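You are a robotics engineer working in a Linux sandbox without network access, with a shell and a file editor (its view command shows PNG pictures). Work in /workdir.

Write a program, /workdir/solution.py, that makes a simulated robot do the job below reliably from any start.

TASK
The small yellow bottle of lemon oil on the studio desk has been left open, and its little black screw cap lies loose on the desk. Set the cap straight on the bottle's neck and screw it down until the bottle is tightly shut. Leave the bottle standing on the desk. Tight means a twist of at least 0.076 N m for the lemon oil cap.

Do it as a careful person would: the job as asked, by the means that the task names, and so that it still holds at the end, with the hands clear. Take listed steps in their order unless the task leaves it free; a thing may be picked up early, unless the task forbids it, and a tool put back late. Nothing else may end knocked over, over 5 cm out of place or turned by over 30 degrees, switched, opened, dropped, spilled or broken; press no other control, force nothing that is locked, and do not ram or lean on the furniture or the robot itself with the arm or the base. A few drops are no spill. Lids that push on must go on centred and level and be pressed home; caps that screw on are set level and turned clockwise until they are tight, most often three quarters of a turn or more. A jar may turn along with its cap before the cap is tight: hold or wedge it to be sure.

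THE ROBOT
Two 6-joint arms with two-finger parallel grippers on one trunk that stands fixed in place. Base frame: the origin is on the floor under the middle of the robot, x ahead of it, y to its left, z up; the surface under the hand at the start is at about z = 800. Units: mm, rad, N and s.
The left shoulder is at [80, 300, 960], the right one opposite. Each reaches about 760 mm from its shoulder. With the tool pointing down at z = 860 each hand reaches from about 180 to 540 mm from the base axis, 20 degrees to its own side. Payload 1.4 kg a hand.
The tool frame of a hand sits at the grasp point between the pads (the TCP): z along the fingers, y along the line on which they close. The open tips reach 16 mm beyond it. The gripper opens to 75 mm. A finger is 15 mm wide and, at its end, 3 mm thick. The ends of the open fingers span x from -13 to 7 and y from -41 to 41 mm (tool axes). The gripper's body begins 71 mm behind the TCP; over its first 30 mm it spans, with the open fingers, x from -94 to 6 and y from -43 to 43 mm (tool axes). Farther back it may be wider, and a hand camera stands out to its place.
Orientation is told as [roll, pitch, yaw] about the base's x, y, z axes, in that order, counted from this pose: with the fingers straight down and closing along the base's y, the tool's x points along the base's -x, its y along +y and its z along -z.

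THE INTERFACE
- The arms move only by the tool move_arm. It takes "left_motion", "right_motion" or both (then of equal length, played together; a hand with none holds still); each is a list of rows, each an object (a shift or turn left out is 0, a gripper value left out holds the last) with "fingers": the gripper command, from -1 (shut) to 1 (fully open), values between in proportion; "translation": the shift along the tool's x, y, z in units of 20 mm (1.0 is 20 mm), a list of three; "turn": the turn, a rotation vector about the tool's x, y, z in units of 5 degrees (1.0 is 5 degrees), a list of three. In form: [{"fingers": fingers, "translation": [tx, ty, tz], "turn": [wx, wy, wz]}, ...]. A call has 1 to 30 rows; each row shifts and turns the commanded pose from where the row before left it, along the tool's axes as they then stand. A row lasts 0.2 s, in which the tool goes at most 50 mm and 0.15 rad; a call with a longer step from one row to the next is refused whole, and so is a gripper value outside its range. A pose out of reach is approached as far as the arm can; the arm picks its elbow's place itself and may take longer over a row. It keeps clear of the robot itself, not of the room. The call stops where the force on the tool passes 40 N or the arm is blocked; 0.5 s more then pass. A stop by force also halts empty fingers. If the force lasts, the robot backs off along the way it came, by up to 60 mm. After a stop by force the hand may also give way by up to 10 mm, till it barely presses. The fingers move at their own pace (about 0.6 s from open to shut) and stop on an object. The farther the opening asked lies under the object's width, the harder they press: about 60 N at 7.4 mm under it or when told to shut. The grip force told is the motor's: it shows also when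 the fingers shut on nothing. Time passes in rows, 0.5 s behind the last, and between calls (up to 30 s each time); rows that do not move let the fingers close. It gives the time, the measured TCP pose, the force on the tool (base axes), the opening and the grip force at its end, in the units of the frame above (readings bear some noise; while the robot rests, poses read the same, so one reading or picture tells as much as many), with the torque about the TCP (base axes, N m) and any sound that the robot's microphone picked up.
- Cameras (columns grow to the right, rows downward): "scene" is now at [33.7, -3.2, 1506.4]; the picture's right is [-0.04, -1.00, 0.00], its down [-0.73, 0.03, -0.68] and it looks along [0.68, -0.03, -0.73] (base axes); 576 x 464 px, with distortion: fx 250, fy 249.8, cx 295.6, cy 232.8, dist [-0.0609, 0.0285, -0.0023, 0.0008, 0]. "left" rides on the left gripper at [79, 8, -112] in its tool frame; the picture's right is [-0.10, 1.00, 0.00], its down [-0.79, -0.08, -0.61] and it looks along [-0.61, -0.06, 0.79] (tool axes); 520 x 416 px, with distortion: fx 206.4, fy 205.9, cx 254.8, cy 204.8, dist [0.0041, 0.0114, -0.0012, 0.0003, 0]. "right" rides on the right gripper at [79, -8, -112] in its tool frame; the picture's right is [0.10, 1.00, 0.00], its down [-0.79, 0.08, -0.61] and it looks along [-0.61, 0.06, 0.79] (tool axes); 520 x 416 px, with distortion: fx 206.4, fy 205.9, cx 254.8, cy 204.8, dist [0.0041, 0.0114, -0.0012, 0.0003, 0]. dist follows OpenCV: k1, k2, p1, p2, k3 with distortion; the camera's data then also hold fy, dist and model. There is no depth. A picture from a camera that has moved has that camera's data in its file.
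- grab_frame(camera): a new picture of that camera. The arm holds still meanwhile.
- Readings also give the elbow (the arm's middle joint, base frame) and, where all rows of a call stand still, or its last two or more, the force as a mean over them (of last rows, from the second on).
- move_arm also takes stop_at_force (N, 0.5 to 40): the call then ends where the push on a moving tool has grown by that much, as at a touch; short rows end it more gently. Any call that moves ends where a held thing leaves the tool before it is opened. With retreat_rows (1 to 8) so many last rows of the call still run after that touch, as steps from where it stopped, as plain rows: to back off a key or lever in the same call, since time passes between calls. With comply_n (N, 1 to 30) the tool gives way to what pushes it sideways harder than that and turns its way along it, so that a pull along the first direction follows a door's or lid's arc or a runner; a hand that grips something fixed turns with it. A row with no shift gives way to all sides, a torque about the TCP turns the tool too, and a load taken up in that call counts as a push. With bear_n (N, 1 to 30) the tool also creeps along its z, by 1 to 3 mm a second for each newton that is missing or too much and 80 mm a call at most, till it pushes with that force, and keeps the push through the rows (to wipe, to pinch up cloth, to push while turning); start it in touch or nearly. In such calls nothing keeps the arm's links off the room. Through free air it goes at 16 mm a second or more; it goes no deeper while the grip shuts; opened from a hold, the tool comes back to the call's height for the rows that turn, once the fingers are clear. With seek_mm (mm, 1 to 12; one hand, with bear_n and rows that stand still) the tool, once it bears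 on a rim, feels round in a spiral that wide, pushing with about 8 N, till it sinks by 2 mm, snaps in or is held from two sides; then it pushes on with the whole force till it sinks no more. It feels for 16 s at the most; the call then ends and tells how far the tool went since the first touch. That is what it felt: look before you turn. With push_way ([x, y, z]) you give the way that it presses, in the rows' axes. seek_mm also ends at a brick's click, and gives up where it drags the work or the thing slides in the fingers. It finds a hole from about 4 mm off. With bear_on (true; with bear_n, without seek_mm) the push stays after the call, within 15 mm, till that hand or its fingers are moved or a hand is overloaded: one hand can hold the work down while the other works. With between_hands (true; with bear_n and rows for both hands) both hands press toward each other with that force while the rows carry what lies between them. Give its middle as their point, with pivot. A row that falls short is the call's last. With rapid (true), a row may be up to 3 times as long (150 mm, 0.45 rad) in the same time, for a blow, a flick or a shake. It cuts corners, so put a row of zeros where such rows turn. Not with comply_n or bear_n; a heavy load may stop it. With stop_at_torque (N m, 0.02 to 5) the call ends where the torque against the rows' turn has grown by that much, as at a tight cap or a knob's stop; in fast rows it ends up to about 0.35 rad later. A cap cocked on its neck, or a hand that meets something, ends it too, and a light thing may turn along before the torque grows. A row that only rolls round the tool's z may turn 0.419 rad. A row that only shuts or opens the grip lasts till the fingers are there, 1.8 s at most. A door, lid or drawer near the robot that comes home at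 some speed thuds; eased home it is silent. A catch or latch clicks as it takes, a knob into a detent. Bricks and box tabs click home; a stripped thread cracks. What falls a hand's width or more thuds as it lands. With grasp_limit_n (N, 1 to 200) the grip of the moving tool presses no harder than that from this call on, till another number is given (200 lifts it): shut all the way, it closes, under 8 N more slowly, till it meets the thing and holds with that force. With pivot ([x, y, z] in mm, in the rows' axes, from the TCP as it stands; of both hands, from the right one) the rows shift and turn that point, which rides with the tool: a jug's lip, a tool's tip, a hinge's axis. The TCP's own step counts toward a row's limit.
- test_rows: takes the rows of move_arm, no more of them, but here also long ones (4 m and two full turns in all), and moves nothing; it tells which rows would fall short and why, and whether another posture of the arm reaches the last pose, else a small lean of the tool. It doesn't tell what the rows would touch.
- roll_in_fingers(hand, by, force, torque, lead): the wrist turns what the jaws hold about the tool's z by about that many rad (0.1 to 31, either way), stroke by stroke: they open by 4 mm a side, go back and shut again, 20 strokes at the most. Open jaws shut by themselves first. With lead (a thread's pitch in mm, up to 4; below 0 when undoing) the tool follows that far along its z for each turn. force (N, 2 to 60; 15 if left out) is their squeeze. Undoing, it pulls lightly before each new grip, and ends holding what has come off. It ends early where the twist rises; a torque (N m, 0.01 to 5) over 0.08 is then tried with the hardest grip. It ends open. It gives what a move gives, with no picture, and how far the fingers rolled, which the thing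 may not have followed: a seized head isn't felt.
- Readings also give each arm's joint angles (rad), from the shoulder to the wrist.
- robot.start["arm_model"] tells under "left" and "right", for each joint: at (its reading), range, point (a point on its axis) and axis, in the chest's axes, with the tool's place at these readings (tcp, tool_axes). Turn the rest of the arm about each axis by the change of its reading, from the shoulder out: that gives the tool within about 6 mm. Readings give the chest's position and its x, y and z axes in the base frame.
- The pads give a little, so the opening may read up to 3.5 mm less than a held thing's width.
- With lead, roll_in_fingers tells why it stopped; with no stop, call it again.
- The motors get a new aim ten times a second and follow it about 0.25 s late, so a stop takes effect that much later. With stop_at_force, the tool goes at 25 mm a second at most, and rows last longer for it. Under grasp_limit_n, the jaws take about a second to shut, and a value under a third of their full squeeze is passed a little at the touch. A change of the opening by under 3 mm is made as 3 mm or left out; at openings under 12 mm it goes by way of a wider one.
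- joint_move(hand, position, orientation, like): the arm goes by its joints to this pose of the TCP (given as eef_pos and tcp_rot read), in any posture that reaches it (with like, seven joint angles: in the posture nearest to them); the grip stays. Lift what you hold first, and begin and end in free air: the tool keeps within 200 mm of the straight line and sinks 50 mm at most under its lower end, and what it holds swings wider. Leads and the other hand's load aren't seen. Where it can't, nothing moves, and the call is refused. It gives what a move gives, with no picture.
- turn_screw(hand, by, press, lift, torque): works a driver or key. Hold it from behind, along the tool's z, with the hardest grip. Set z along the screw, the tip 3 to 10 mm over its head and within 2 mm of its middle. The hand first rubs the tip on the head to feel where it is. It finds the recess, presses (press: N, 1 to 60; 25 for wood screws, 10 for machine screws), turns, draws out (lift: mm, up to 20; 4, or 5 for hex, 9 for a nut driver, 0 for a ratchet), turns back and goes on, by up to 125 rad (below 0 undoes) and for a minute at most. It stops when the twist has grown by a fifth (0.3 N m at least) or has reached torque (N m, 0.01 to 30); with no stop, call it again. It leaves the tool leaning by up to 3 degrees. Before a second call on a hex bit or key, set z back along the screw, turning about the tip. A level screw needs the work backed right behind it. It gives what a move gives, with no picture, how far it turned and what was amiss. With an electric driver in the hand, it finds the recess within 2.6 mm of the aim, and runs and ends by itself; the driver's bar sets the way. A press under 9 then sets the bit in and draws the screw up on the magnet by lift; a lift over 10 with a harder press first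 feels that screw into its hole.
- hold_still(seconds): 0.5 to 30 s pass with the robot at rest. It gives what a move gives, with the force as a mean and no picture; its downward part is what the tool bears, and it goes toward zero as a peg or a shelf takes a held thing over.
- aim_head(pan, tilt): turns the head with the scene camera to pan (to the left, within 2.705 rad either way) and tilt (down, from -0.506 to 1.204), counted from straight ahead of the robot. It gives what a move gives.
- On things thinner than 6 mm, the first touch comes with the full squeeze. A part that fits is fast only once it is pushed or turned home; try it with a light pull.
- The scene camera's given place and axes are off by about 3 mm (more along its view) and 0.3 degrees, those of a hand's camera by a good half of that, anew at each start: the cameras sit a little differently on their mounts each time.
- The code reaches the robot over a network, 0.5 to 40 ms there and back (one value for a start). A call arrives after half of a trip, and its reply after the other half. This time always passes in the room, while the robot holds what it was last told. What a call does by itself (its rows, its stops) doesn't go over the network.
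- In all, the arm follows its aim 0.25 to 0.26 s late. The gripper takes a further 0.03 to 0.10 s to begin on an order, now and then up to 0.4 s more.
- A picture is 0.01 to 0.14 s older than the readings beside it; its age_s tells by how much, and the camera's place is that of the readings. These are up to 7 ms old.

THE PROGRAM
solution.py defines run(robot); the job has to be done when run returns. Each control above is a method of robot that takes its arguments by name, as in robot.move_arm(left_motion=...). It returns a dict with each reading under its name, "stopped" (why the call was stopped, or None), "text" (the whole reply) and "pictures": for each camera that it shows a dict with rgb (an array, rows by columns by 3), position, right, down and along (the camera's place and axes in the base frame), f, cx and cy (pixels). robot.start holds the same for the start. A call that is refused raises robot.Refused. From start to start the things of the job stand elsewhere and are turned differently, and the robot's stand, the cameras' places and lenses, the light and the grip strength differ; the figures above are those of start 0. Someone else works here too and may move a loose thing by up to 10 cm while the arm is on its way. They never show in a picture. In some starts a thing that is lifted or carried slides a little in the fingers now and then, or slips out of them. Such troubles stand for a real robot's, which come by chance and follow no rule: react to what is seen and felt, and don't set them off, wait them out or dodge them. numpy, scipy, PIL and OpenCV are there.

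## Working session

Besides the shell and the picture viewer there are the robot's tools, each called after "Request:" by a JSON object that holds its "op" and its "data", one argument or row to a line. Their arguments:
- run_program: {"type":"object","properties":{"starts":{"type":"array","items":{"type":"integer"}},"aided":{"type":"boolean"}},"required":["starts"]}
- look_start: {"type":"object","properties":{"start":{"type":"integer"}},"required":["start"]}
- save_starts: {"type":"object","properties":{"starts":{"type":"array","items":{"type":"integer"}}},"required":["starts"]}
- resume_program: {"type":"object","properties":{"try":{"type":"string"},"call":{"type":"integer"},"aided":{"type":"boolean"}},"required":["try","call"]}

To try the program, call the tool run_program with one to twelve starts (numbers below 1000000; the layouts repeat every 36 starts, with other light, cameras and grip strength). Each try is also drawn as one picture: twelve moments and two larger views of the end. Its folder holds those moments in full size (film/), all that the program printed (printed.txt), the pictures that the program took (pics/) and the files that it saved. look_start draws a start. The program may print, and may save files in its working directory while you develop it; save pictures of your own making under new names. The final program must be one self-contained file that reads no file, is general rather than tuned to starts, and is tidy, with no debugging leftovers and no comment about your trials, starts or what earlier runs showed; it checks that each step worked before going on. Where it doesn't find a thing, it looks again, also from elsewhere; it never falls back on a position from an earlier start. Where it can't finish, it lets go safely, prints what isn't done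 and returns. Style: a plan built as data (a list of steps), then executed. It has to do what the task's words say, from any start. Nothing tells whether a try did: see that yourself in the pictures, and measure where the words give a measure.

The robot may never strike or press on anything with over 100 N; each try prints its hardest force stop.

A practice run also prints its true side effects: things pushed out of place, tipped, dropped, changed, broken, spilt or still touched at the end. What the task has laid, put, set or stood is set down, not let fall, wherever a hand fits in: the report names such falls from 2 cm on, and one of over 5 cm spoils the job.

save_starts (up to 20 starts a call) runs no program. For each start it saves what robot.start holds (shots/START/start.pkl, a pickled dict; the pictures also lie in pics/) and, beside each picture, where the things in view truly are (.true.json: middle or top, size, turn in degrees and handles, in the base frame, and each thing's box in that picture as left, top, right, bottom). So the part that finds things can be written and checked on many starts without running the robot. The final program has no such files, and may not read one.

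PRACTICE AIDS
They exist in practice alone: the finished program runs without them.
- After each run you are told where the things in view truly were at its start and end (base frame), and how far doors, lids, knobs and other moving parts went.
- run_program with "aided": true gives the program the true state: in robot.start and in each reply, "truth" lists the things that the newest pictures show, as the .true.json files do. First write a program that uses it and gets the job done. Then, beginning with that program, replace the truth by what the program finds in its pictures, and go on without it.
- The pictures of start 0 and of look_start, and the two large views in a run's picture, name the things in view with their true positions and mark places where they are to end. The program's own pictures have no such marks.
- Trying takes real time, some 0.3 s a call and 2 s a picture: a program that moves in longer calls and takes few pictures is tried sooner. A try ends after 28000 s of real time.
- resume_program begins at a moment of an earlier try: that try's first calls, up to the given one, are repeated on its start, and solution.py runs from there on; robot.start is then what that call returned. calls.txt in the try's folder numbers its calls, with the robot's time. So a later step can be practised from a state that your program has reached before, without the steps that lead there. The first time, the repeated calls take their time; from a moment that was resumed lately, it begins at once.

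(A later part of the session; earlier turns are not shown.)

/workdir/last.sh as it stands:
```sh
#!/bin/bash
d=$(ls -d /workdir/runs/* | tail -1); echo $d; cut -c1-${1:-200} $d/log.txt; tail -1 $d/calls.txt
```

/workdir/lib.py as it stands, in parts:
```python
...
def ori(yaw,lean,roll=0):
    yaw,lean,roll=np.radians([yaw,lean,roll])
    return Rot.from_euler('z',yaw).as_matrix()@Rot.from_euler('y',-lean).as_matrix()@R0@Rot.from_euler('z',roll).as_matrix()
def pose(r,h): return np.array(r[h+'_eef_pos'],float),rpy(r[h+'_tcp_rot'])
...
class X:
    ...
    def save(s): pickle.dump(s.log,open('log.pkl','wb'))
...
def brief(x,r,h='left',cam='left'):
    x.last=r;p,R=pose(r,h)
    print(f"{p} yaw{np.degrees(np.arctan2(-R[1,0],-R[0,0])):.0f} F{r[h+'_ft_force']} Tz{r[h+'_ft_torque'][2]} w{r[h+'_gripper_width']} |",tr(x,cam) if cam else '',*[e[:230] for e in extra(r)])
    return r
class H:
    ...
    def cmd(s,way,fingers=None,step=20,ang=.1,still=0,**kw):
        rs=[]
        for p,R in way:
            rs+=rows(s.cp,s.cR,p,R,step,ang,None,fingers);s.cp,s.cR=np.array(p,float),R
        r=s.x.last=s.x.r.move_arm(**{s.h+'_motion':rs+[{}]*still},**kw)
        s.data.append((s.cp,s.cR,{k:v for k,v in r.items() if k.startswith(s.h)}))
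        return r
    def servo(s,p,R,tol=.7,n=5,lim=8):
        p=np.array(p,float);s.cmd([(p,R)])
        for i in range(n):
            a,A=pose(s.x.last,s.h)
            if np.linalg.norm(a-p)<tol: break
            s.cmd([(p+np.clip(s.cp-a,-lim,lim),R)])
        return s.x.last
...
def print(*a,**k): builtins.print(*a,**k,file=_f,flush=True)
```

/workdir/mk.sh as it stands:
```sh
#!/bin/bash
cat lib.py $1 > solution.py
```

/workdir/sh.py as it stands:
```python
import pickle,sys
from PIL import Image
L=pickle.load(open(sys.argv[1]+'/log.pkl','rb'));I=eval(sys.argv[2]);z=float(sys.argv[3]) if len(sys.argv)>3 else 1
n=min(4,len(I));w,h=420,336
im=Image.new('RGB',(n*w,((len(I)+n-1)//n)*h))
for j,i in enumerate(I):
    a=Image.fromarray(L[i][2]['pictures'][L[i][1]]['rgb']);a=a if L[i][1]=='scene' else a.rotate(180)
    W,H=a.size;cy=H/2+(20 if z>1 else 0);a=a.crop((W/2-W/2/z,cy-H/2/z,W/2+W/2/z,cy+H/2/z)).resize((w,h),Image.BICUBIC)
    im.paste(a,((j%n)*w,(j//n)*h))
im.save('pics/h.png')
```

Request:
{"op": "resume_program", "data": {
  "try": "runs/009_start13",
  "call": 98,
  "aided": true
}}

```text
start 13: the program ran to its end; ended at 182 s after 110 calls; force stops 0; side effects: lemon oil/cap is still touched; picture: runs/012_start13/film.png
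truly, at the start (base frame, mm): lemon oil bottle middle [408.0, -105.0, 852.0], turned 142.0 degrees; headphones middle [421.0, 295.0, 842.0], turned -70.0 degrees; headphone lead middle [395.0, 473.0, 808.0]; chorus pedal footswitch middle [596.0, -167.0, 847.0], slid to -0.0 (shut 0.0, open 4.0); gate pedal middle [600.0, -245.0, 820.0], turned -95.0 degrees; microphone boom middle [415.0, -405.0, 1027.0], turned to -0.0 degrees (shut -5.0, open 45.0); left control key middle [267.0, 186.0, 678.0], slid to -0.0 (shut 0.0, open 2.0); gate pedal level knob middle [635.0, -233.0, 848.0], turned to 108.0 degrees (shut 0.0, open 270.0); gate pedal depth knob middle [633.0, -263.0, 848.0], turned to 108.0 degrees (shut 0.0, open 270.0); left alt key middle [267.0, 157.0, 678.0], slid to -0.0 (shut 0.0, open 2.0); chorus pedal middle [630.0, -165.0, 820.0], turned -86.0 degrees; pick box lid middle [620.0, -85.0, 849.0], turned -78.0 degrees; preamp power switch middle [632.0, -340.0, 911.0], turned to 38.0 degrees (shut 0.0, open 38.0); lemon oil cap middle [430.0, 40.0, 811.0], turned -90.0 degrees; pick box middle [620.0, -85.0, 823.0], turned -78.0 degrees; chorus pedal depth knob middle [665.0, -178.0, 848.0], turned to 108.0 degrees (shut 0.0, open 270.0)
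truly, at the end (base frame, mm): lemon oil bottle middle [332.0, 4.0, 852.0], turned -33.0 degrees; lemon oil cap middle [331.0, 4.0, 897.0], turned -174.0 degrees; right alt key middle [267.0, -16.0, 678.0], slid to -0.0 (shut 0.0, open 2.0); computer keyboard middle [309.0, 20.0, 667.0], turned -90.0 degrees; right control key middle [267.0, -46.0, 678.0], slid to -0.0 (shut 0.0, open 2.0); space bar middle [267.0, 60.0, 678.0], slid to -0.0 (shut 0.0, open 2.0); left alt key middle [267.0, 157.0, 678.0], slid to -0.0 (shut 0.0, open 2.0); headphones middle [421.0, 295.0, 842.0], turned -70.0 degrees; left control key middle [267.0, 186.0, 678.0], slid to -0.0 (shut 0.0, open 2.0); pick box lid middle [620.0, -85.0, 849.0], turned -78.0 degrees; keyboard tray middle [500.0, -62.0, 649.0], slid to 0.0 (shut 0.0, open 260.0); pick box middle [620.0, -85.0, 823.0], turned -78.0 degrees; chorus pedal footswitch middle [596.0, -167.0, 847.0], slid to -0.0 (shut 0.0, open 4.0); microphone boom middle [415.0, -405.0, 1027.0], turned to -0.0 degrees (shut -5.0, open 45.0); chorus pedal middle [630.0, -165.0, 820.0], turned -86.0 degrees; gate pedal middle [600.0, -245.0, 820.0], turned -95.0 degrees
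truly, parts that move: chorus pedal footswitch slides from 0 (shut) to 4 (open) mm: -0 at the start, -0 to -0 on the way, -0 at the end; microphone boom turns from -5 (shut) to 45 (open) degrees: -0 at the start, -0 to -0 on the way, -0 at the end; left control key slides from 0 (shut) to 2 (open) mm: -0 at the start, -0 to -0 on the way, -0 at the end; gate pedal level knob turns from 0 (shut) to 270 (open) degrees: 108 at the start, 108 to 108 on the way, 108 at the end; gate pedal depth knob turns from 0 (shut) to 270 (open) degrees: 108 at the start, 108 to 108 on the way, 108 at the end; left alt key slides from 0 (shut) to 2 (open) mm: -0 at the start, -0 to -0 on the way, -0 at the end; preamp power switch turns from 0 (shut) to 38 (open) degrees: 38 at the start, 38 to 38 on the way, 38 at the end; chorus pedal depth knob turns from 0 (shut) to 270 (open) degrees: 108 at the start, 108 to 108 on the way, 108 at the end
```

```bash
cd /workdir; ./last.sh
```

```text
/workdir/runs/012_start13
go t=66.6 r p=[ 264.7 -137.3  915.2] err [4.7 2.7 0.2] [ 0.05 -0.49  0.19] F=[4.9, 2.5, 1.8] T=[0.03, -0.06, -0.01] w=74.9 g=0.0 stop=None pics=[]
[330.9   1.1 911.9] yaw-66 F[3.7, -3.1, 10.1] Tz0.05 w21.2 | #0 b[334, 5, 852] t0 y160 c[334, 5, 899] t1 y-120
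[330.8   0.2 912.7] yaw-16 F[-4.6, 3.9, -3.5] Tz0.01 w37.1 | #1 b[330, 8, 852] t0 y158 c[330, 8, 899] t0 y-122
[327.4   2.8 904.2] yaw-35 F[-3.8, 4.9, 4.1] Tz0.05 w20.9 | #2 b[329, 7, 852] t1 y156 c[329, 8, 899] t1 y-140
[327.9   3.4 904.4] yaw-55 F[-2.9, 3.1, 4.7] Tz0.04 w20.9 | #3 b[330, 8, 852] t1 y156 c[330, 9, 899] t2 y-160
[328.7   3.3 904.7] yaw-75 F[3.1, -4.1, 8.3] Tz0.04 w20.9 | #4 b[330, 7, 852] t1 y156 c[331, 8, 899] t1 y179
[331.5  -0.2 912.3] yaw-16 F[-3.3, 2.0, -1.4] Tz0.02 w37.8 | #5 b[331, 4, 852] t0 y156 c[331, 4, 899] t0 y179
[328.1   2.  903.1] yaw-35 F[-3.7, 3.5, 4.5] Tz0.05 w21.2 | #6 b[331, 6, 852] t1 y155 c[331, 7, 899] t1 y161
[328.6   2.1 902.9] yaw-55 F[-2.9, 4.1, 3.9] Tz0.01 w21.2 | #7 b[331, 6, 852] t1 y155 c[332, 6, 899] t1 y141
[329.4   1.8 903.3] yaw-75 F[0.7, -1.6, 6.5] Tz0.02 w20.9 | #8 b[332, 6, 852] t1 y155 c[332, 6, 898] t1 y121
[331.5   0.  913.7] yaw-16 F[-3.0, 1.9, -2.6] Tz-0.02 w37.1 | #9 b[330, 1, 852] t0 y154 c[330, 1, 898] t0 y120
[329.3   0.8 903.4] yaw-35 F[-3.0, 3.7, 3.4] Tz0.07 w20.9 | #10 b[332, 5, 852] t1 y153 c[332, 6, 898] t1 y100
[329.6   1.4 903.8] yaw-55 F[0.3, -1.3, 6.9] Tz0.04 w20.9 | #11 b[332, 5, 853] t2 y153 c[332, 6, 898] t2 y80
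[330.1   1.2 903.9] yaw-75 F[0.2, -0.6, 6.4] Tz0.11 w20.9 | #12 b[332, 5, 852] t1 y152 c[333, 6, 898] t1 y60
[331.3  -0.1 912.4] yaw-16 F[-2.5, 1.7, -0.3] Tz-0.04 w37.1 | #13 b[330, 2, 852] t0 y153 c[330, 2, 897] t0 y60
[328.3   1.9 903.6] yaw-35 F[-3.7, 3.9, 4.3] Tz0.07 w20.9 | #14 b[331, 6, 852] t1 y151 c[331, 7, 898] t1 y41
[329.    2.4 903.9] yaw-55 F[1.0, -0.8, 6.1] Tz0.05 w20.9 | #15 b[331, 6, 852] t1 y151 c[331, 7, 897] t1 y21
[328.2   4.5 904. ] yaw-75 F[2.7, -3.9, 7.6] Tz0.09 w20.9 | #16 b[330, 9, 852] t1 y138 c[331, 9, 897] t1 y1
[330.9   0.1 912. ] yaw-16 F[-2.5, 1.7, -1.9] Tz-0.04 w38.2 | #17 b[331, 6, 852] t0 y138 c[331, 6, 897] t0 y1
[326.2   3.4 903.2] yaw-35 F[-2.5, 2.9, 4.4] Tz0.07 w20.9 | #18 b[328, 8, 852] t1 y120 c[329, 8, 897] t1 y-17
[326.8   6.4 903.4] yaw-55 F[-3.1, 3.6, 5.5] Tz0.08 w20.9 | #19 b[329, 11, 852] t1 y101 c[330, 11, 897] t1 y-37
[328.5   8.5 903.7] yaw-75 F[2.5, -1.6, 8.6] Tz0.09 w20.9 | #20 b[331, 14, 852] t1 y82 c[332, 14, 897] t1 y-57
[333.4  -2.2 917.2] yaw-16 F[-3.7, 3.5, -1.5] Tz-0.04 w38.2 | #21 b[333, 8, 852] t0 y82 c[333, 8, 897] t0 y-57
[325.7   3.9 904.2] yaw-35 F[-2.4, 3.7, 4.8] Tz0.08 w21.2 | #22 b[329, 8, 852] t0 y64 c[329, 8, 897] t1 y-75
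[327.6   6.9 904.2] yaw-55 F[0.2, 2.1, 6.6] Tz0.05 w21.2 | #23 b[331, 11, 852] t0 y45 c[331, 11, 897] t1 y-95
[333.1   7.  904.8] yaw-75 F[3.6, -2.8, 7.9] Tz0.08 w21.2 | #24 b[337, 11, 852] t0 y25 c[337, 11, 897] t1 y-115
[331.5  -0.6 912. ] yaw-16 F[1.5, -2.2, 0.4] Tz-0.04 w37.1 | #25 b[334, 9, 852] t0 y24 c[334, 9, 897] t0 y-115
[325.2   2.9 903.6] yaw-35 F[-1.5, 1.1, 6.1] Tz0.05 w21.2 | #26 b[329, 5, 852] t1 y6 c[329, 6, 897] t1 y-134
[325.    5.8 904. ] yaw-55 F[0.7, -0.4, 7.8] Tz0.05 w21.2 | #27 b[328, 8, 852] t1 y-13 c[329, 8, 897] t1 y-154
[327.8   9.2 904.4] yaw-75 F[2.6, -3.0, 8.7] Tz0.08 w21.2 | #28 b[331, 12, 852] t1 y-33 c[332, 12, 897] t1 y-174
[331.4   0.2 911.9] yaw-16 F[-6.7, 5.3, -2.3] Tz0.02 w37.1 | #29 b[332, 3, 852] t0 y-34 c[332, 3, 897] t0 y-174
snap 30  right {'bottle': ([332.0, 4.0, 852.0], 0, -33.0), 'cap': ([331.0, 4.0, 897.0], 0, -174.0)}
208 181.7 s grab_frame
```

```bash
cd /workdir; python3 - <<'E'
import pickle,numpy as np
D=pickle.load(open('runs/012_start13/data.pkl','rb'))
for cp,cR,r in D[1:22]: print(cp.round(1),r['left_eef_pos'],r['left_gripper_width'],r['left_gripper_force'],r['left_ft_force'],[k for k in r if k[5:] not in('eef_pos','tcp_rot','ft_force','ft_torque','gripper_width','gripper_force','joint angles','elbow')][1:])
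print(r)
E
python3 sh.py runs/012_start13 "[0,1,2,30]" 3.2; sed -n 100,112p runs/012_start13/calls.txt
```

```text
[3.31e+02 4.00e-01 9.13e+02] [329.4, 3.2, 912.7] 21.2 22.3 [-5.9, 6.9, -3.0] []
[3.31e+02 4.00e-01 9.13e+02] [329.5, 4.1, 913.5] 37.1 0.2 [0.6, -0.1, 0.3] ["left joints allow a turn about the tool's z of"]
[3.31e+02 4.00e-01 9.13e+02] [327.8, 0.0, 903.4] 37.1 0.1 [-1.6, 1.0, -1.0] []
[3.31e+02 4.00e-01 9.13e+02] [327.8, 0.0, 903.4] 37.1 0.0 [2.1, -1.6, -1.2] ["left joints allow a turn about the tool's z of"]
[3.342e+02 8.000e-01 9.210e+02] [330.8, 0.2, 912.7] 37.1 0.1 [-4.6, 3.9, -3.5] []
[3.31e+02 4.00e-01 9.13e+02] [329.0, 1.2, 905.7] 22.3 0.1 [6.6, -7.2, 1.4] []
[3.310e+02 4.000e-01 8.927e+02] [327.4, 2.8, 904.2] 20.9 27.0 [-3.8, 4.9, 4.1] ["left joints allow a turn about the tool's z of"]
[3.310e+02 4.000e-01 8.927e+02] [327.9, 3.4, 904.4] 20.9 27.9 [-2.9, 3.1, 4.7] ["left joints allow a turn about the tool's z of"]
[3.310e+02 4.000e-01 8.927e+02] [328.7, 3.3, 904.7] 20.9 27.3 [3.1, -4.1, 8.3] ["left joints allow a turn about the tool's z of"]
[3.310e+02 4.000e-01 9.127e+02] [329.2, 2.7, 907.7] 20.9 27.3 [-5.2, 6.4, -3.2] []
[3.310e+02 4.000e-01 9.127e+02] [330.1, 1.7, 907.2] 37.8 0.0 [0.3, 0.0, -0.8] ["left joints allow a turn about the tool's z of"]
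[3.310e+02 4.000e-01 9.127e+02] [328.7, 0.2, 903.0] 37.8 0.1 [6.1, -6.7, 0.1] []
[3.310e+02 4.000e-01 9.127e+02] [328.7, 0.3, 902.9] 37.8 0.1 [4.0, -4.8, 0.8] ["left joints allow a turn about the tool's z of"]
[3.333e+02 5.000e-01 9.207e+02] [329.7, 1.6, 909.1] 37.8 0.1 [-1.5, 0.6, -1.6] []
[ 3.346e+02 -7.000e-01  9.207e+02] [331.5, -0.2, 912.3] 37.8 0.0 [-3.3, 2.0, -1.4] []
[3.310e+02 4.000e-01 9.127e+02] [329.5, 1.5, 904.2] 21.2 19.7 [-1.7, 2.0, -0.2] []
[3.310e+02 4.000e-01 8.924e+02] [328.1, 2.0, 903.1] 21.2 27.3 [-3.7, 3.5, 4.5] ["left joints allow a turn about the tool's z of"]
[3.310e+02 4.000e-01 8.924e+02] [328.6, 2.1, 902.9] 21.2 26.2 [-2.9, 4.1, 3.9] ["left joints allow a turn about the tool's z of"]
[3.310e+02 4.000e-01 8.924e+02] [329.4, 1.8, 903.3] 20.9 27.1 [0.7, -1.6, 6.5] ["left joints allow a turn about the tool's z of"]
[3.310e+02 4.000e-01 9.124e+02] [330.4, 2.5, 910.4] 20.9 27.0 [-6.6, 7.9, -2.9] []
[3.310e+02 4.000e-01 9.124e+02] [331.6, 1.4, 910.1] 37.1 0.1 [1.7, -2.3, 0.8] ["left joints allow a turn about the tool's z of"]
{'left_eef_pos': [331.6, 1.4, 910.1], 'left_tcp_rot': [0.002, 0.01, -1.309], 'left_ft_force': [1.7, -2.3, 0.8], 'left_mean force': [1.54, -1.54, 0.41], 'left_ft_torque': [0.02, -0.01, -0.03], 'left_gripper_width': 37.1, 'left_gripper_force': 0.1, 'left_joint angles': [0.881, 0.716, 0.0, 1.131, 1.304, 1.578, -0.429], 'left_elbow': [182.9, 150.9, 1159.1], "left joints allow a turn about the tool's z of": [1.571, -2.618]}
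100 66.6 s move_arm
101 68.7 s move_arm
102 68.8 s grab_frame
103 69.5 s move_arm
104 71.3 s move_arm
105 73.6 s move_arm
106 74.4 s move_arm
107 75.1 s move_arm
108 75.2 s grab_frame
109 75.9 s move_arm
110 78.2 s move_arm
111 78.3 s grab_frame
112 80.4 s move_arm
```

View /workdir/pics/h.png

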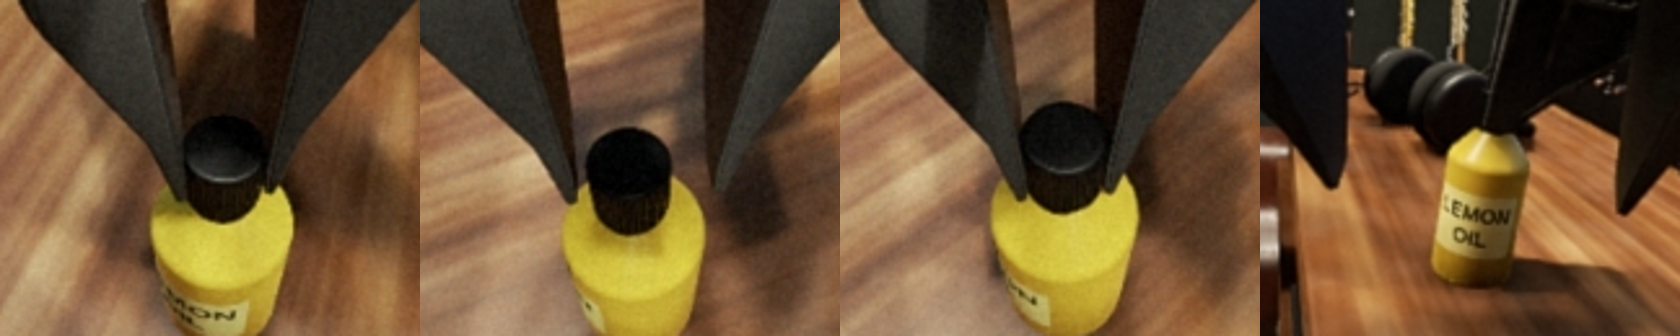

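```bash
cd /workdir; cat > e8.py <<'E'
def run(robot):
    x=X(robot);x.last=robot.hold_still(seconds=.5)
    L=H(x,'left')
    def tz(n=6): return np.round(np.mean([robot.hold_still(seconds=.5)['left_ft_torque'][2] for i in range(n)]),3)
    def rel(p,R): return L.cmd([(L.cp+p,Rot.from_euler('z',R,degrees=True).as_matrix()@L.cR)])
    L.cmd([(L.cp,L.cR)],fingers=0);rel([0,0,10],0)
    for a in (-15,-15,-15,15,15,15): rel([0,0,0],a);print('free',a,tz())
    brief(x,L.servo([329.5,.5,910],ori(-15,0),lim=16))
    brief(x,L.cmd([(L.cp,L.cR)],fingers=-1,grasp_limit_n=45,still=3))
    for d in (10,8,8,8,8):
        rel([0,0,-d],0)
        for k in range(2):
            r=robot.move_arm(left_motion=[{'turn':[0,0,.4]}]*4,stop_at_torque=.12);L.cR=pose(r,'left')[1];brief(x,r);print('   tz',tz())
    x.save()
E
./mk.sh e8.py
```

```text
(no output)
```

Request:
{"op": "resume_program", "data": {
  "try": "runs/012_start13",
  "call": 208,
  "aided": true
}}

```text
start 13: the program ran to its end; ended at 318 s after 139 calls; force stops 0; side effects: lemon oil/cap is still touched; picture: runs/013_start13/film.png
truly, at the start (base frame, mm): lemon oil bottle middle [408.0, -105.0, 852.0], turned 142.0 degrees; headphones middle [421.0, 295.0, 842.0], turned -70.0 degrees; headphone lead middle [395.0, 473.0, 808.0]; chorus pedal footswitch middle [596.0, -167.0, 847.0], slid to -0.0 (shut 0.0, open 4.0); gate pedal middle [600.0, -245.0, 820.0], turned -95.0 degrees; microphone boom middle [415.0, -405.0, 1027.0], turned to -0.0 degrees (shut -5.0, open 45.0); left control key middle [267.0, 186.0, 678.0], slid to -0.0 (shut 0.0, open 2.0); gate pedal level knob middle [635.0, -233.0, 848.0], turned to 108.0 degrees (shut 0.0, open 270.0); gate pedal depth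 knob middle [633.0, -263.0, 848.0], turned to 108.0 degrees (shut 0.0, open 270.0); left alt key middle [267.0, 157.0, 678.0], slid to -0.0 (shut 0.0, open 2.0); chorus pedal middle [630.0, -165.0, 820.0], turned -86.0 degrees; pick box lid middle [620.0, -85.0, 849.0], turned -78.0 degrees; preamp power switch middle [632.0, -340.0, 911.0], turned to 38.0 degrees (shut 0.0, open 38.0); lemon oil cap middle [430.0, 40.0, 811.0], turned -90.0 degrees; pick box middle [620.0, -85.0, 823.0], turned -78.0 degrees; chorus pedal depth knob middle [665.0, -178.0, 848.0], turned to 108.0 degrees (shut 0.0, open 270.0)
truly, at the end (base frame, mm): lemon oil bottle middle [325.0, 12.0, 852.0], turned -105.0 degrees; lemon oil cap middle [325.0, 12.0, 897.0], turned 108.0 degrees; right alt key middle [267.0, -16.0, 678.0], slid to -0.0 (shut 0.0, open 2.0); computer keyboard middle [309.0, 20.0, 667.0], turned -90.0 degrees; space bar middle [267.0, 60.0, 678.0], slid to -0.0 (shut 0.0, open 2.0); right control key middle [267.0, -46.0, 678.0], slid to -0.0 (shut 0.0, open 2.0); left alt key middle [267.0, 157.0, 678.0], slid to -0.0 (shut 0.0, open 2.0); headphones middle [421.0, 295.0, 842.0], turned -70.0 degrees; left control key middle [267.0, 186.0, 678.0], slid to -0.0 (shut 0.0, open 2.0); pick box lid middle [620.0, -85.0, 849.0], turned -78.0 degrees; keyboard tray middle [500.0, -62.0, 649.0], slid to 0.0 (shut 0.0, open 260.0); pick box middle [620.0, -85.0, 823.0], turned -78.0 degrees; microphone boom middle [415.0, -405.0, 1027.0], turned to -0.0 degrees (shut -5.0, open 45.0); gate pedal footswitch middle [566.0, -242.0, 847.0], slid to -0.0 (shut 0.0, open 4.0); chorus pedal footswitch middle [596.0, -167.0, 847.0], slid to -0.0 (shut 0.0, open 4.0); chorus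 pedal middle [630.0, -165.0, 820.0], turned -86.0 degrees
truly, parts that move: chorus pedal footswitch slides from 0 (shut) to 4 (open) mm: -0 at the start, -0 to -0 on the way, -0 at the end; microphone boom turns from -5 (shut) to 45 (open) degrees: -0 at the start, -0 to -0 on the way, -0 at the end; left control key slides from 0 (shut) to 2 (open) mm: -0 at the start, -0 to -0 on the way, -0 at the end; gate pedal level knob turns from 0 (shut) to 270 (open) degrees: 108 at the start, 108 to 108 on the way, 108 at the end; gate pedal depth knob turns from 0 (shut) to 270 (open) degrees: 108 at the start, 108 to 108 on the way, 108 at the end; left alt key slides from 0 (shut) to 2 (open) mm: -0 at the start, -0 to -0 on the way, -0 at the end; preamp power switch turns from 0 (shut) to 38 (open) degrees: 38 at the start, 38 to 38 on the way, 38 at the end; chorus pedal depth knob turns from 0 (shut) to 270 (open) degrees: 108 at the start, 108 to 108 on the way, 108 at the end
```

```bash
cd /workdir; ./last.sh 300
```

```text
/workdir/runs/013_start13
free -15 0.04
free -15 0.03
free -15 0.022
free 15 -0.042
free 15 -0.03
free 15 -0.017
[330.2  -0.  910.1] yaw-15 F[5.5, -6.3, 1.7] Tz-0.02 w38.2 | #0 b[331, 6, 852] t0 y-32 c[331, 6, 897] t0 y-173
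[328.8   1.  909.3] yaw-15 F[2.5, -2.3, -0.2] Tz0.0 w20.9 | #1 b[330, 5, 852] t0 y-32 c[330, 5, 897] t0 y-173
[327.9   1.7 908.6] yaw-22 F[1.1, -1.1, 3.1] Tz0.05 w20.9 | #2 b[330, 6, 852] t1 y-39 c[329, 6, 897] t1 y-180
   tz 0.063
[327.2   1.1 909. ] yaw-30 F[-0.3, 0.7, 1.5] Tz0.05 w20.9 | #3 b[329, 5, 852] t1 y-47 c[329, 6, 897] t1 y172
   tz 0.063
[325.8   1.6 908.7] yaw-38 F[-0.6, -0.1, 5.2] Tz0.09 w20.9 | #4 b[327, 5, 853] t2 y-54 c[327, 6, 897] t2 y165
   tz 0.085
[324.7   2.9 908.6] yaw-46 F[-3.7, 4.5, 3.1] Tz0.06 w20.9 | #5 b[326, 6, 853] t2 y-62 c[326, 8, 897] t2 y157
   tz 0.083
[323.9   3.7 908.3] yaw-54 F[-0.3, 0.1, 7.4] Tz0.08 w20.9 | #6 b[325, 7, 852] t1 y-70 c[325, 8, 897] t1 y149
   tz 0.088
[322.5   4.8 908.4] yaw-62 F[-2.7, 4.2, 6.3] Tz0.1 w20.9 | #7 b[324, 9, 852] t1 y-79 c[325, 10, 897] t1 y140
   tz 0.088
[323.    5.8 908.3] yaw-69 F[0.6, -3.4, 12.7] Tz0.1 w20.9 | #8 b[323, 9, 852] t1 y-85 c[324, 10, 897] t1 y133
   tz 0.113
[323.3   6.1 907.9] yaw-78 F[-3.4, 2.7, 10.1] Tz0.1 w20.9 | #9 b[324, 9, 852] t1 y-92 c[324, 10, 897] t1 y125
   tz 0.093
[322.4   6.3 907.4] yaw-86 F[-0.7, -1.7, 15.4] Tz0.1 w20.9 | #10 b[323, 10, 852] t0 y-96 c[323, 10, 897] t1 y117
   tz 0.098
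[323.7   8.2 907.5] yaw-94 F[-1.7, -0.4, 14.5] Tz0.09 w20.9 | #11 b[325, 12, 852] t0 y-105 c[325, 12, 897] t0 y109
   tz 0.077
347 317.8 s hold_still
```

```bash
cd /workdir && ls && cat lib.py && cat kin.py && cat mk.sh last.sh sh.py
```

```text
cal.py
e1.py
e2.py
e3.py
e4.py
e5.py
e6.py
e7.py
e8.py
g.py
k2.py
kin.py
kp.py
last.sh
lib.py
mk.sh
ov.py
pics
runs
sh.py
shots
solution.py
start0
tab.py
vis.py
import numpy as np, pickle, cv2
from scipy.spatial.transform import Rotation as Rot
np.set_printoptions(precision=2,suppress=True,linewidth=170)
R0=np.diag([-1.,1,-1])
def rpy(r): return Rot.from_euler('xyz',r).as_matrix()@R0
def ori(yaw,lean,roll=0):
    yaw,lean,roll=np.radians([yaw,lean,roll])
    return Rot.from_euler('z',yaw).as_matrix()@Rot.from_euler('y',-lean).as_matrix()@R0@Rot.from_euler('z',roll).as_matrix()
def pose(r,h): return np.array(r[h+'_eef_pos'],float),rpy(r[h+'_tcp_rot'])
def rows(p0,Ra,p1,Rb,step=25,ang=0.12,n=None,fingers=None):
    w=Rot.from_matrix(Ra.T@Rb).as_rotvec(); d=np.array(p1,float)-p0
    n=n or max(1,int(np.ceil(max(np.linalg.norm(d)/step,np.linalg.norm(w)/ang))))
    out=[];R=Ra
    for i in range(n):
        r={'translation':(R.T@d/n/20).tolist(),'turn':(w/n/np.radians(5)).tolist()}
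        if fingers is not None: r['fingers']=fingers
        out.append(r);R=R@Rot.from_rotvec(w/n).as_matrix()
    return out
class X:
    def __init__(s,robot): s.r=robot; s.last=robot.start; s.log=[]
    def note(s,tag,r,h,tgt=None):
        s.last=r; p,R=pose(r,h)
        e='' if tgt is None else f' err {p-tgt[0]} {np.degrees(Rot.from_matrix(R@tgt[1].T).as_rotvec())}'
        print(f"{tag} t={r['time']:.1f} {h[0]} p={p}{e} F={r[h+'_ft_force']} T={r[h+'_ft_torque']} w={r[h+'_gripper_width']} g={r[h+'_gripper_force']} stop={r['stopped']} pics={list(r.get('pictures') or [])}")
        return r
    def go(s,h,p,R,tag='go',step=25,ang=.12,fingers=None,n=None,**kw):
        a,A=pose(s.last,h)
        r=s.r.move_arm(**{h+'_motion':rows(a,A,p,R,step,ang,n,fingers)},**kw)
        return s.note(tag,r,h,(np.array(p,float),R))
    def raw(s,h,rs,tag='raw',**kw):
        return s.note(tag,s.r.move_arm(**{h+'_motion':rs},**kw),h)
    def snap(s,cam,tag=''):
        r=s.r.grab_frame(camera=cam); s.log.append((tag,cam,r))
        t={x['name']:x for x in r.get('truth',[]) if 'lemon' in x['name']} if isinstance(r.get('truth'),list) else r.get('truth')
        print('snap',len(s.log)-1,tag,cam,t and {k[10:]:(v['centre'],v['tilt'],v['yaw']) for k,v in t.items()})
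        return r
    def save(s): pickle.dump(s.log,open('log.pkl','wb'))
def settle(x,h,p,R,tol=.8,tag='settle',n=6,**kw):
    p=np.array(p,float)
    for i in range(n):
        a,A=pose(x.last,h)
        if np.linalg.norm(a-p)<tol and Rot.from_matrix(A.T@R).magnitude()<.01: break
        x.last=x.r.move_arm(**{h+'_motion':rows(a,A,p,R,20,.12)},**kw)
        if x.last['stopped']: break
    return x.note(f'{tag}[{i}]',x.last,h,(p,R))
def truth(x,cam='scene',tag=''):
    r=x.snap(cam,tag); return {t['name'][10:]:t for t in r['truth'] if 'lemon' in t['name']}
def extra(r):
    return [l for l in r['text'].split('\n') if not l.startswith(('left_','right_','chest','head','time','left joints','right joints'))]
def tr(x,cam='left'):
    r=x.r.grab_frame(camera=cam); x.log.append(('',cam,r)); t={t['name'][10:]:t for t in r['truth'] if 'lemon' in t['name']}
    return f'#{len(x.log)-1} '+' '.join(f"{k[0]}{[int(a) for a in v['centre']]} t{v['tilt']} y{int(v['yaw'])}" for k,v in t.items())
def brief(x,r,h='left',cam='left'):
    x.last=r;p,R=pose(r,h)
    print(f"{p} yaw{np.degrees(np.arctan2(-R[1,0],-R[0,0])):.0f} F{r[h+'_ft_force']} Tz{r[h+'_ft_torque'][2]} w{r[h+'_gripper_width']} |",tr(x,cam) if cam else '',*[e[:230] for e in extra(r)])
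    return r
class H:
    def __init__(s,x,h):
        s.x=x;s.h=h;s.cp,s.cR=pose(x.last,h);s.data=[]
    def cmd(s,way,fingers=None,step=20,ang=.1,still=0,**kw):
        rs=[]
        for p,R in way:
            rs+=rows(s.cp,s.cR,p,R,step,ang,None,fingers);s.cp,s.cR=np.array(p,float),R
        r=s.x.last=s.x.r.move_arm(**{s.h+'_motion':rs+[{}]*still},**kw)
        s.data.append((s.cp,s.cR,{k:v for k,v in r.items() if k.startswith(s.h)}))
        return r
    def servo(s,p,R,tol=.7,n=5,lim=8):
        p=np.array(p,float);s.cmd([(p,R)])
        for i in range(n):
            a,A=pose(s.x.last,s.h)
            if np.linalg.norm(a-p)<tol: break
            s.cmd([(p+np.clip(s.cp-a,-lim,lim),R)])
        return s.x.last
import builtins
_f=open('log.txt','w')
def print(*a,**k): builtins.print(*a,**k,file=_f,flush=True)
import numpy as np, pickle
from scipy.spatial.transform import Rotation as Rot
from scipy.optimize import least_squares
R0=np.diag([-1.,1,-1])
def rpy(r): return Rot.from_euler('xyz',r).as_matrix()@R0
class Arm:
    def __init__(s,start,hand):
        m=start['arm_model'][hand]; s.idx=[0,1,3,4,5,6]
        s.at=np.array(m['at'])[s.idx]; s.rng=np.array(m['range'])[s.idx]
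        c=np.array(start['chest position'])
        s.pt=np.array(m['point'])[s.idx]+c; s.ax=np.array(m['axis'])[s.idx]; s.ax/=np.linalg.norm(s.ax,axis=1)[:,None]
        s.tcp=np.array(m['tcp'])+c; s.R=np.array(m['tool_axes']).T
    def fk(s,q,full=False):
        R=np.eye(3);t=np.zeros(3);P=[]
        for i in range(6):
            P.append(R@s.pt[i]+t)
            Ri=Rot.from_rotvec(s.ax[i]*(q[i]-s.at[i])).as_matrix()
            t=t+R@(s.pt[i]-Ri@s.pt[i]);R=R@Ri
        if full: return R@s.tcp+t,R@s.R,P
        return R@s.tcp+t,R@s.R
    def ik(s,p,R,q0=None):
        q0=s.at if q0 is None else q0
        def f(q):
            a,B=s.fk(q); return np.r_[a-p,200*Rot.from_matrix(B@R.T).as_rotvec()]
        r=least_squares(f,np.clip(q0,s.rng[:,0]+1e-3,s.rng[:,1]-1e-3),bounds=(s.rng[:,0],s.rng[:,1]))
        return r.x,np.linalg.norm(r.fun)
def ori(yaw,lean,roll=0):
    return Rot.from_euler('z',yaw).as_matrix()@Rot.from_euler('y',-lean).as_matrix()@R0@Rot.from_euler('z',roll).as_matrix()
if __name__=='__main__':
    s=pickle.load(open('shots/0/start.pkl','rb'))
    np.set_printoptions(precision=2,suppress=True,linewidth=150)
    L=Arm(s,'left');Rr=Arm(s,'right')
    print(rpy(s['right_tcp_rot']),Rr.R)
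    for name,A,b in(('L',L,(60,300)),('R',Rr,(60,-300))):
      for cap in [(430,40),(430,90),(480,40),(480,90),(530,-10),(530,90),(480,-10),(600,-60)]:
        yaw=np.arctan2(cap[1]-b[1],cap[0]-b[0])
        out=[]
        for lean in (0,10,20,30,45):
            q,e=A.ik(np.r_[cap,820],ori(yaw,np.radians(lean))); out.append(round(e))
        print(name,cap,round(np.hypot(cap[0]-b[0],cap[1]-b[1])),out)
    print('left vertical, z, dist vs roll')
    for z in(915,950):
      for d in (300,340,380,420,440,460):
        print(z,d,[ (round(A[1]),round(A[0][3],2)) for A in [L.ik(np.r_[60+d,300,z],ori(0,0,r)) for r in (-1.5,-.75,0,.75,1.5)]])
    print('right side grip')
    for d in (300,340,380,450,520,600,680):
        print(d,[ (round(A[1]),A[0][1:4].round(2).tolist()) for A in [Rr.ik(np.r_[60+d,-300,845],ori(0,np.radians(l))) for l in (45,60,75,90)]])
#!/bin/bash
cat lib.py $1 > solution.py
#!/bin/bash
d=$(ls -d /workdir/runs/* | tail -1); echo $d; cut -c1-${1:-200} $d/log.txt; tail -1 $d/calls.txt
import pickle,sys
from PIL import Image
L=pickle.load(open(sys.argv[1]+'/log.pkl','rb'));I=eval(sys.argv[2]);z=float(sys.argv[3]) if len(sys.argv)>3 else 1
n=min(4,len(I));w,h=420,336
im=Image.new('RGB',(n*w,((len(I)+n-1)//n)*h))
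for j,i in enumerate(I):
    a=Image.fromarray(L[i][2]['pictures'][L[i][1]]['rgb']);a=a if L[i][1]=='scene' else a.rotate(180)
    W,H=a.size;cy=H/2+(20 if z>1 else 0);a=a.crop((W/2-W/2/z,cy-H/2/z,W/2+W/2/z,cy+H/2/z)).resize((w,h),Image.BICUBIC)
    im.paste(a,((j%n)*w,(j//n)*h))
im.save('pics/h.png')
```

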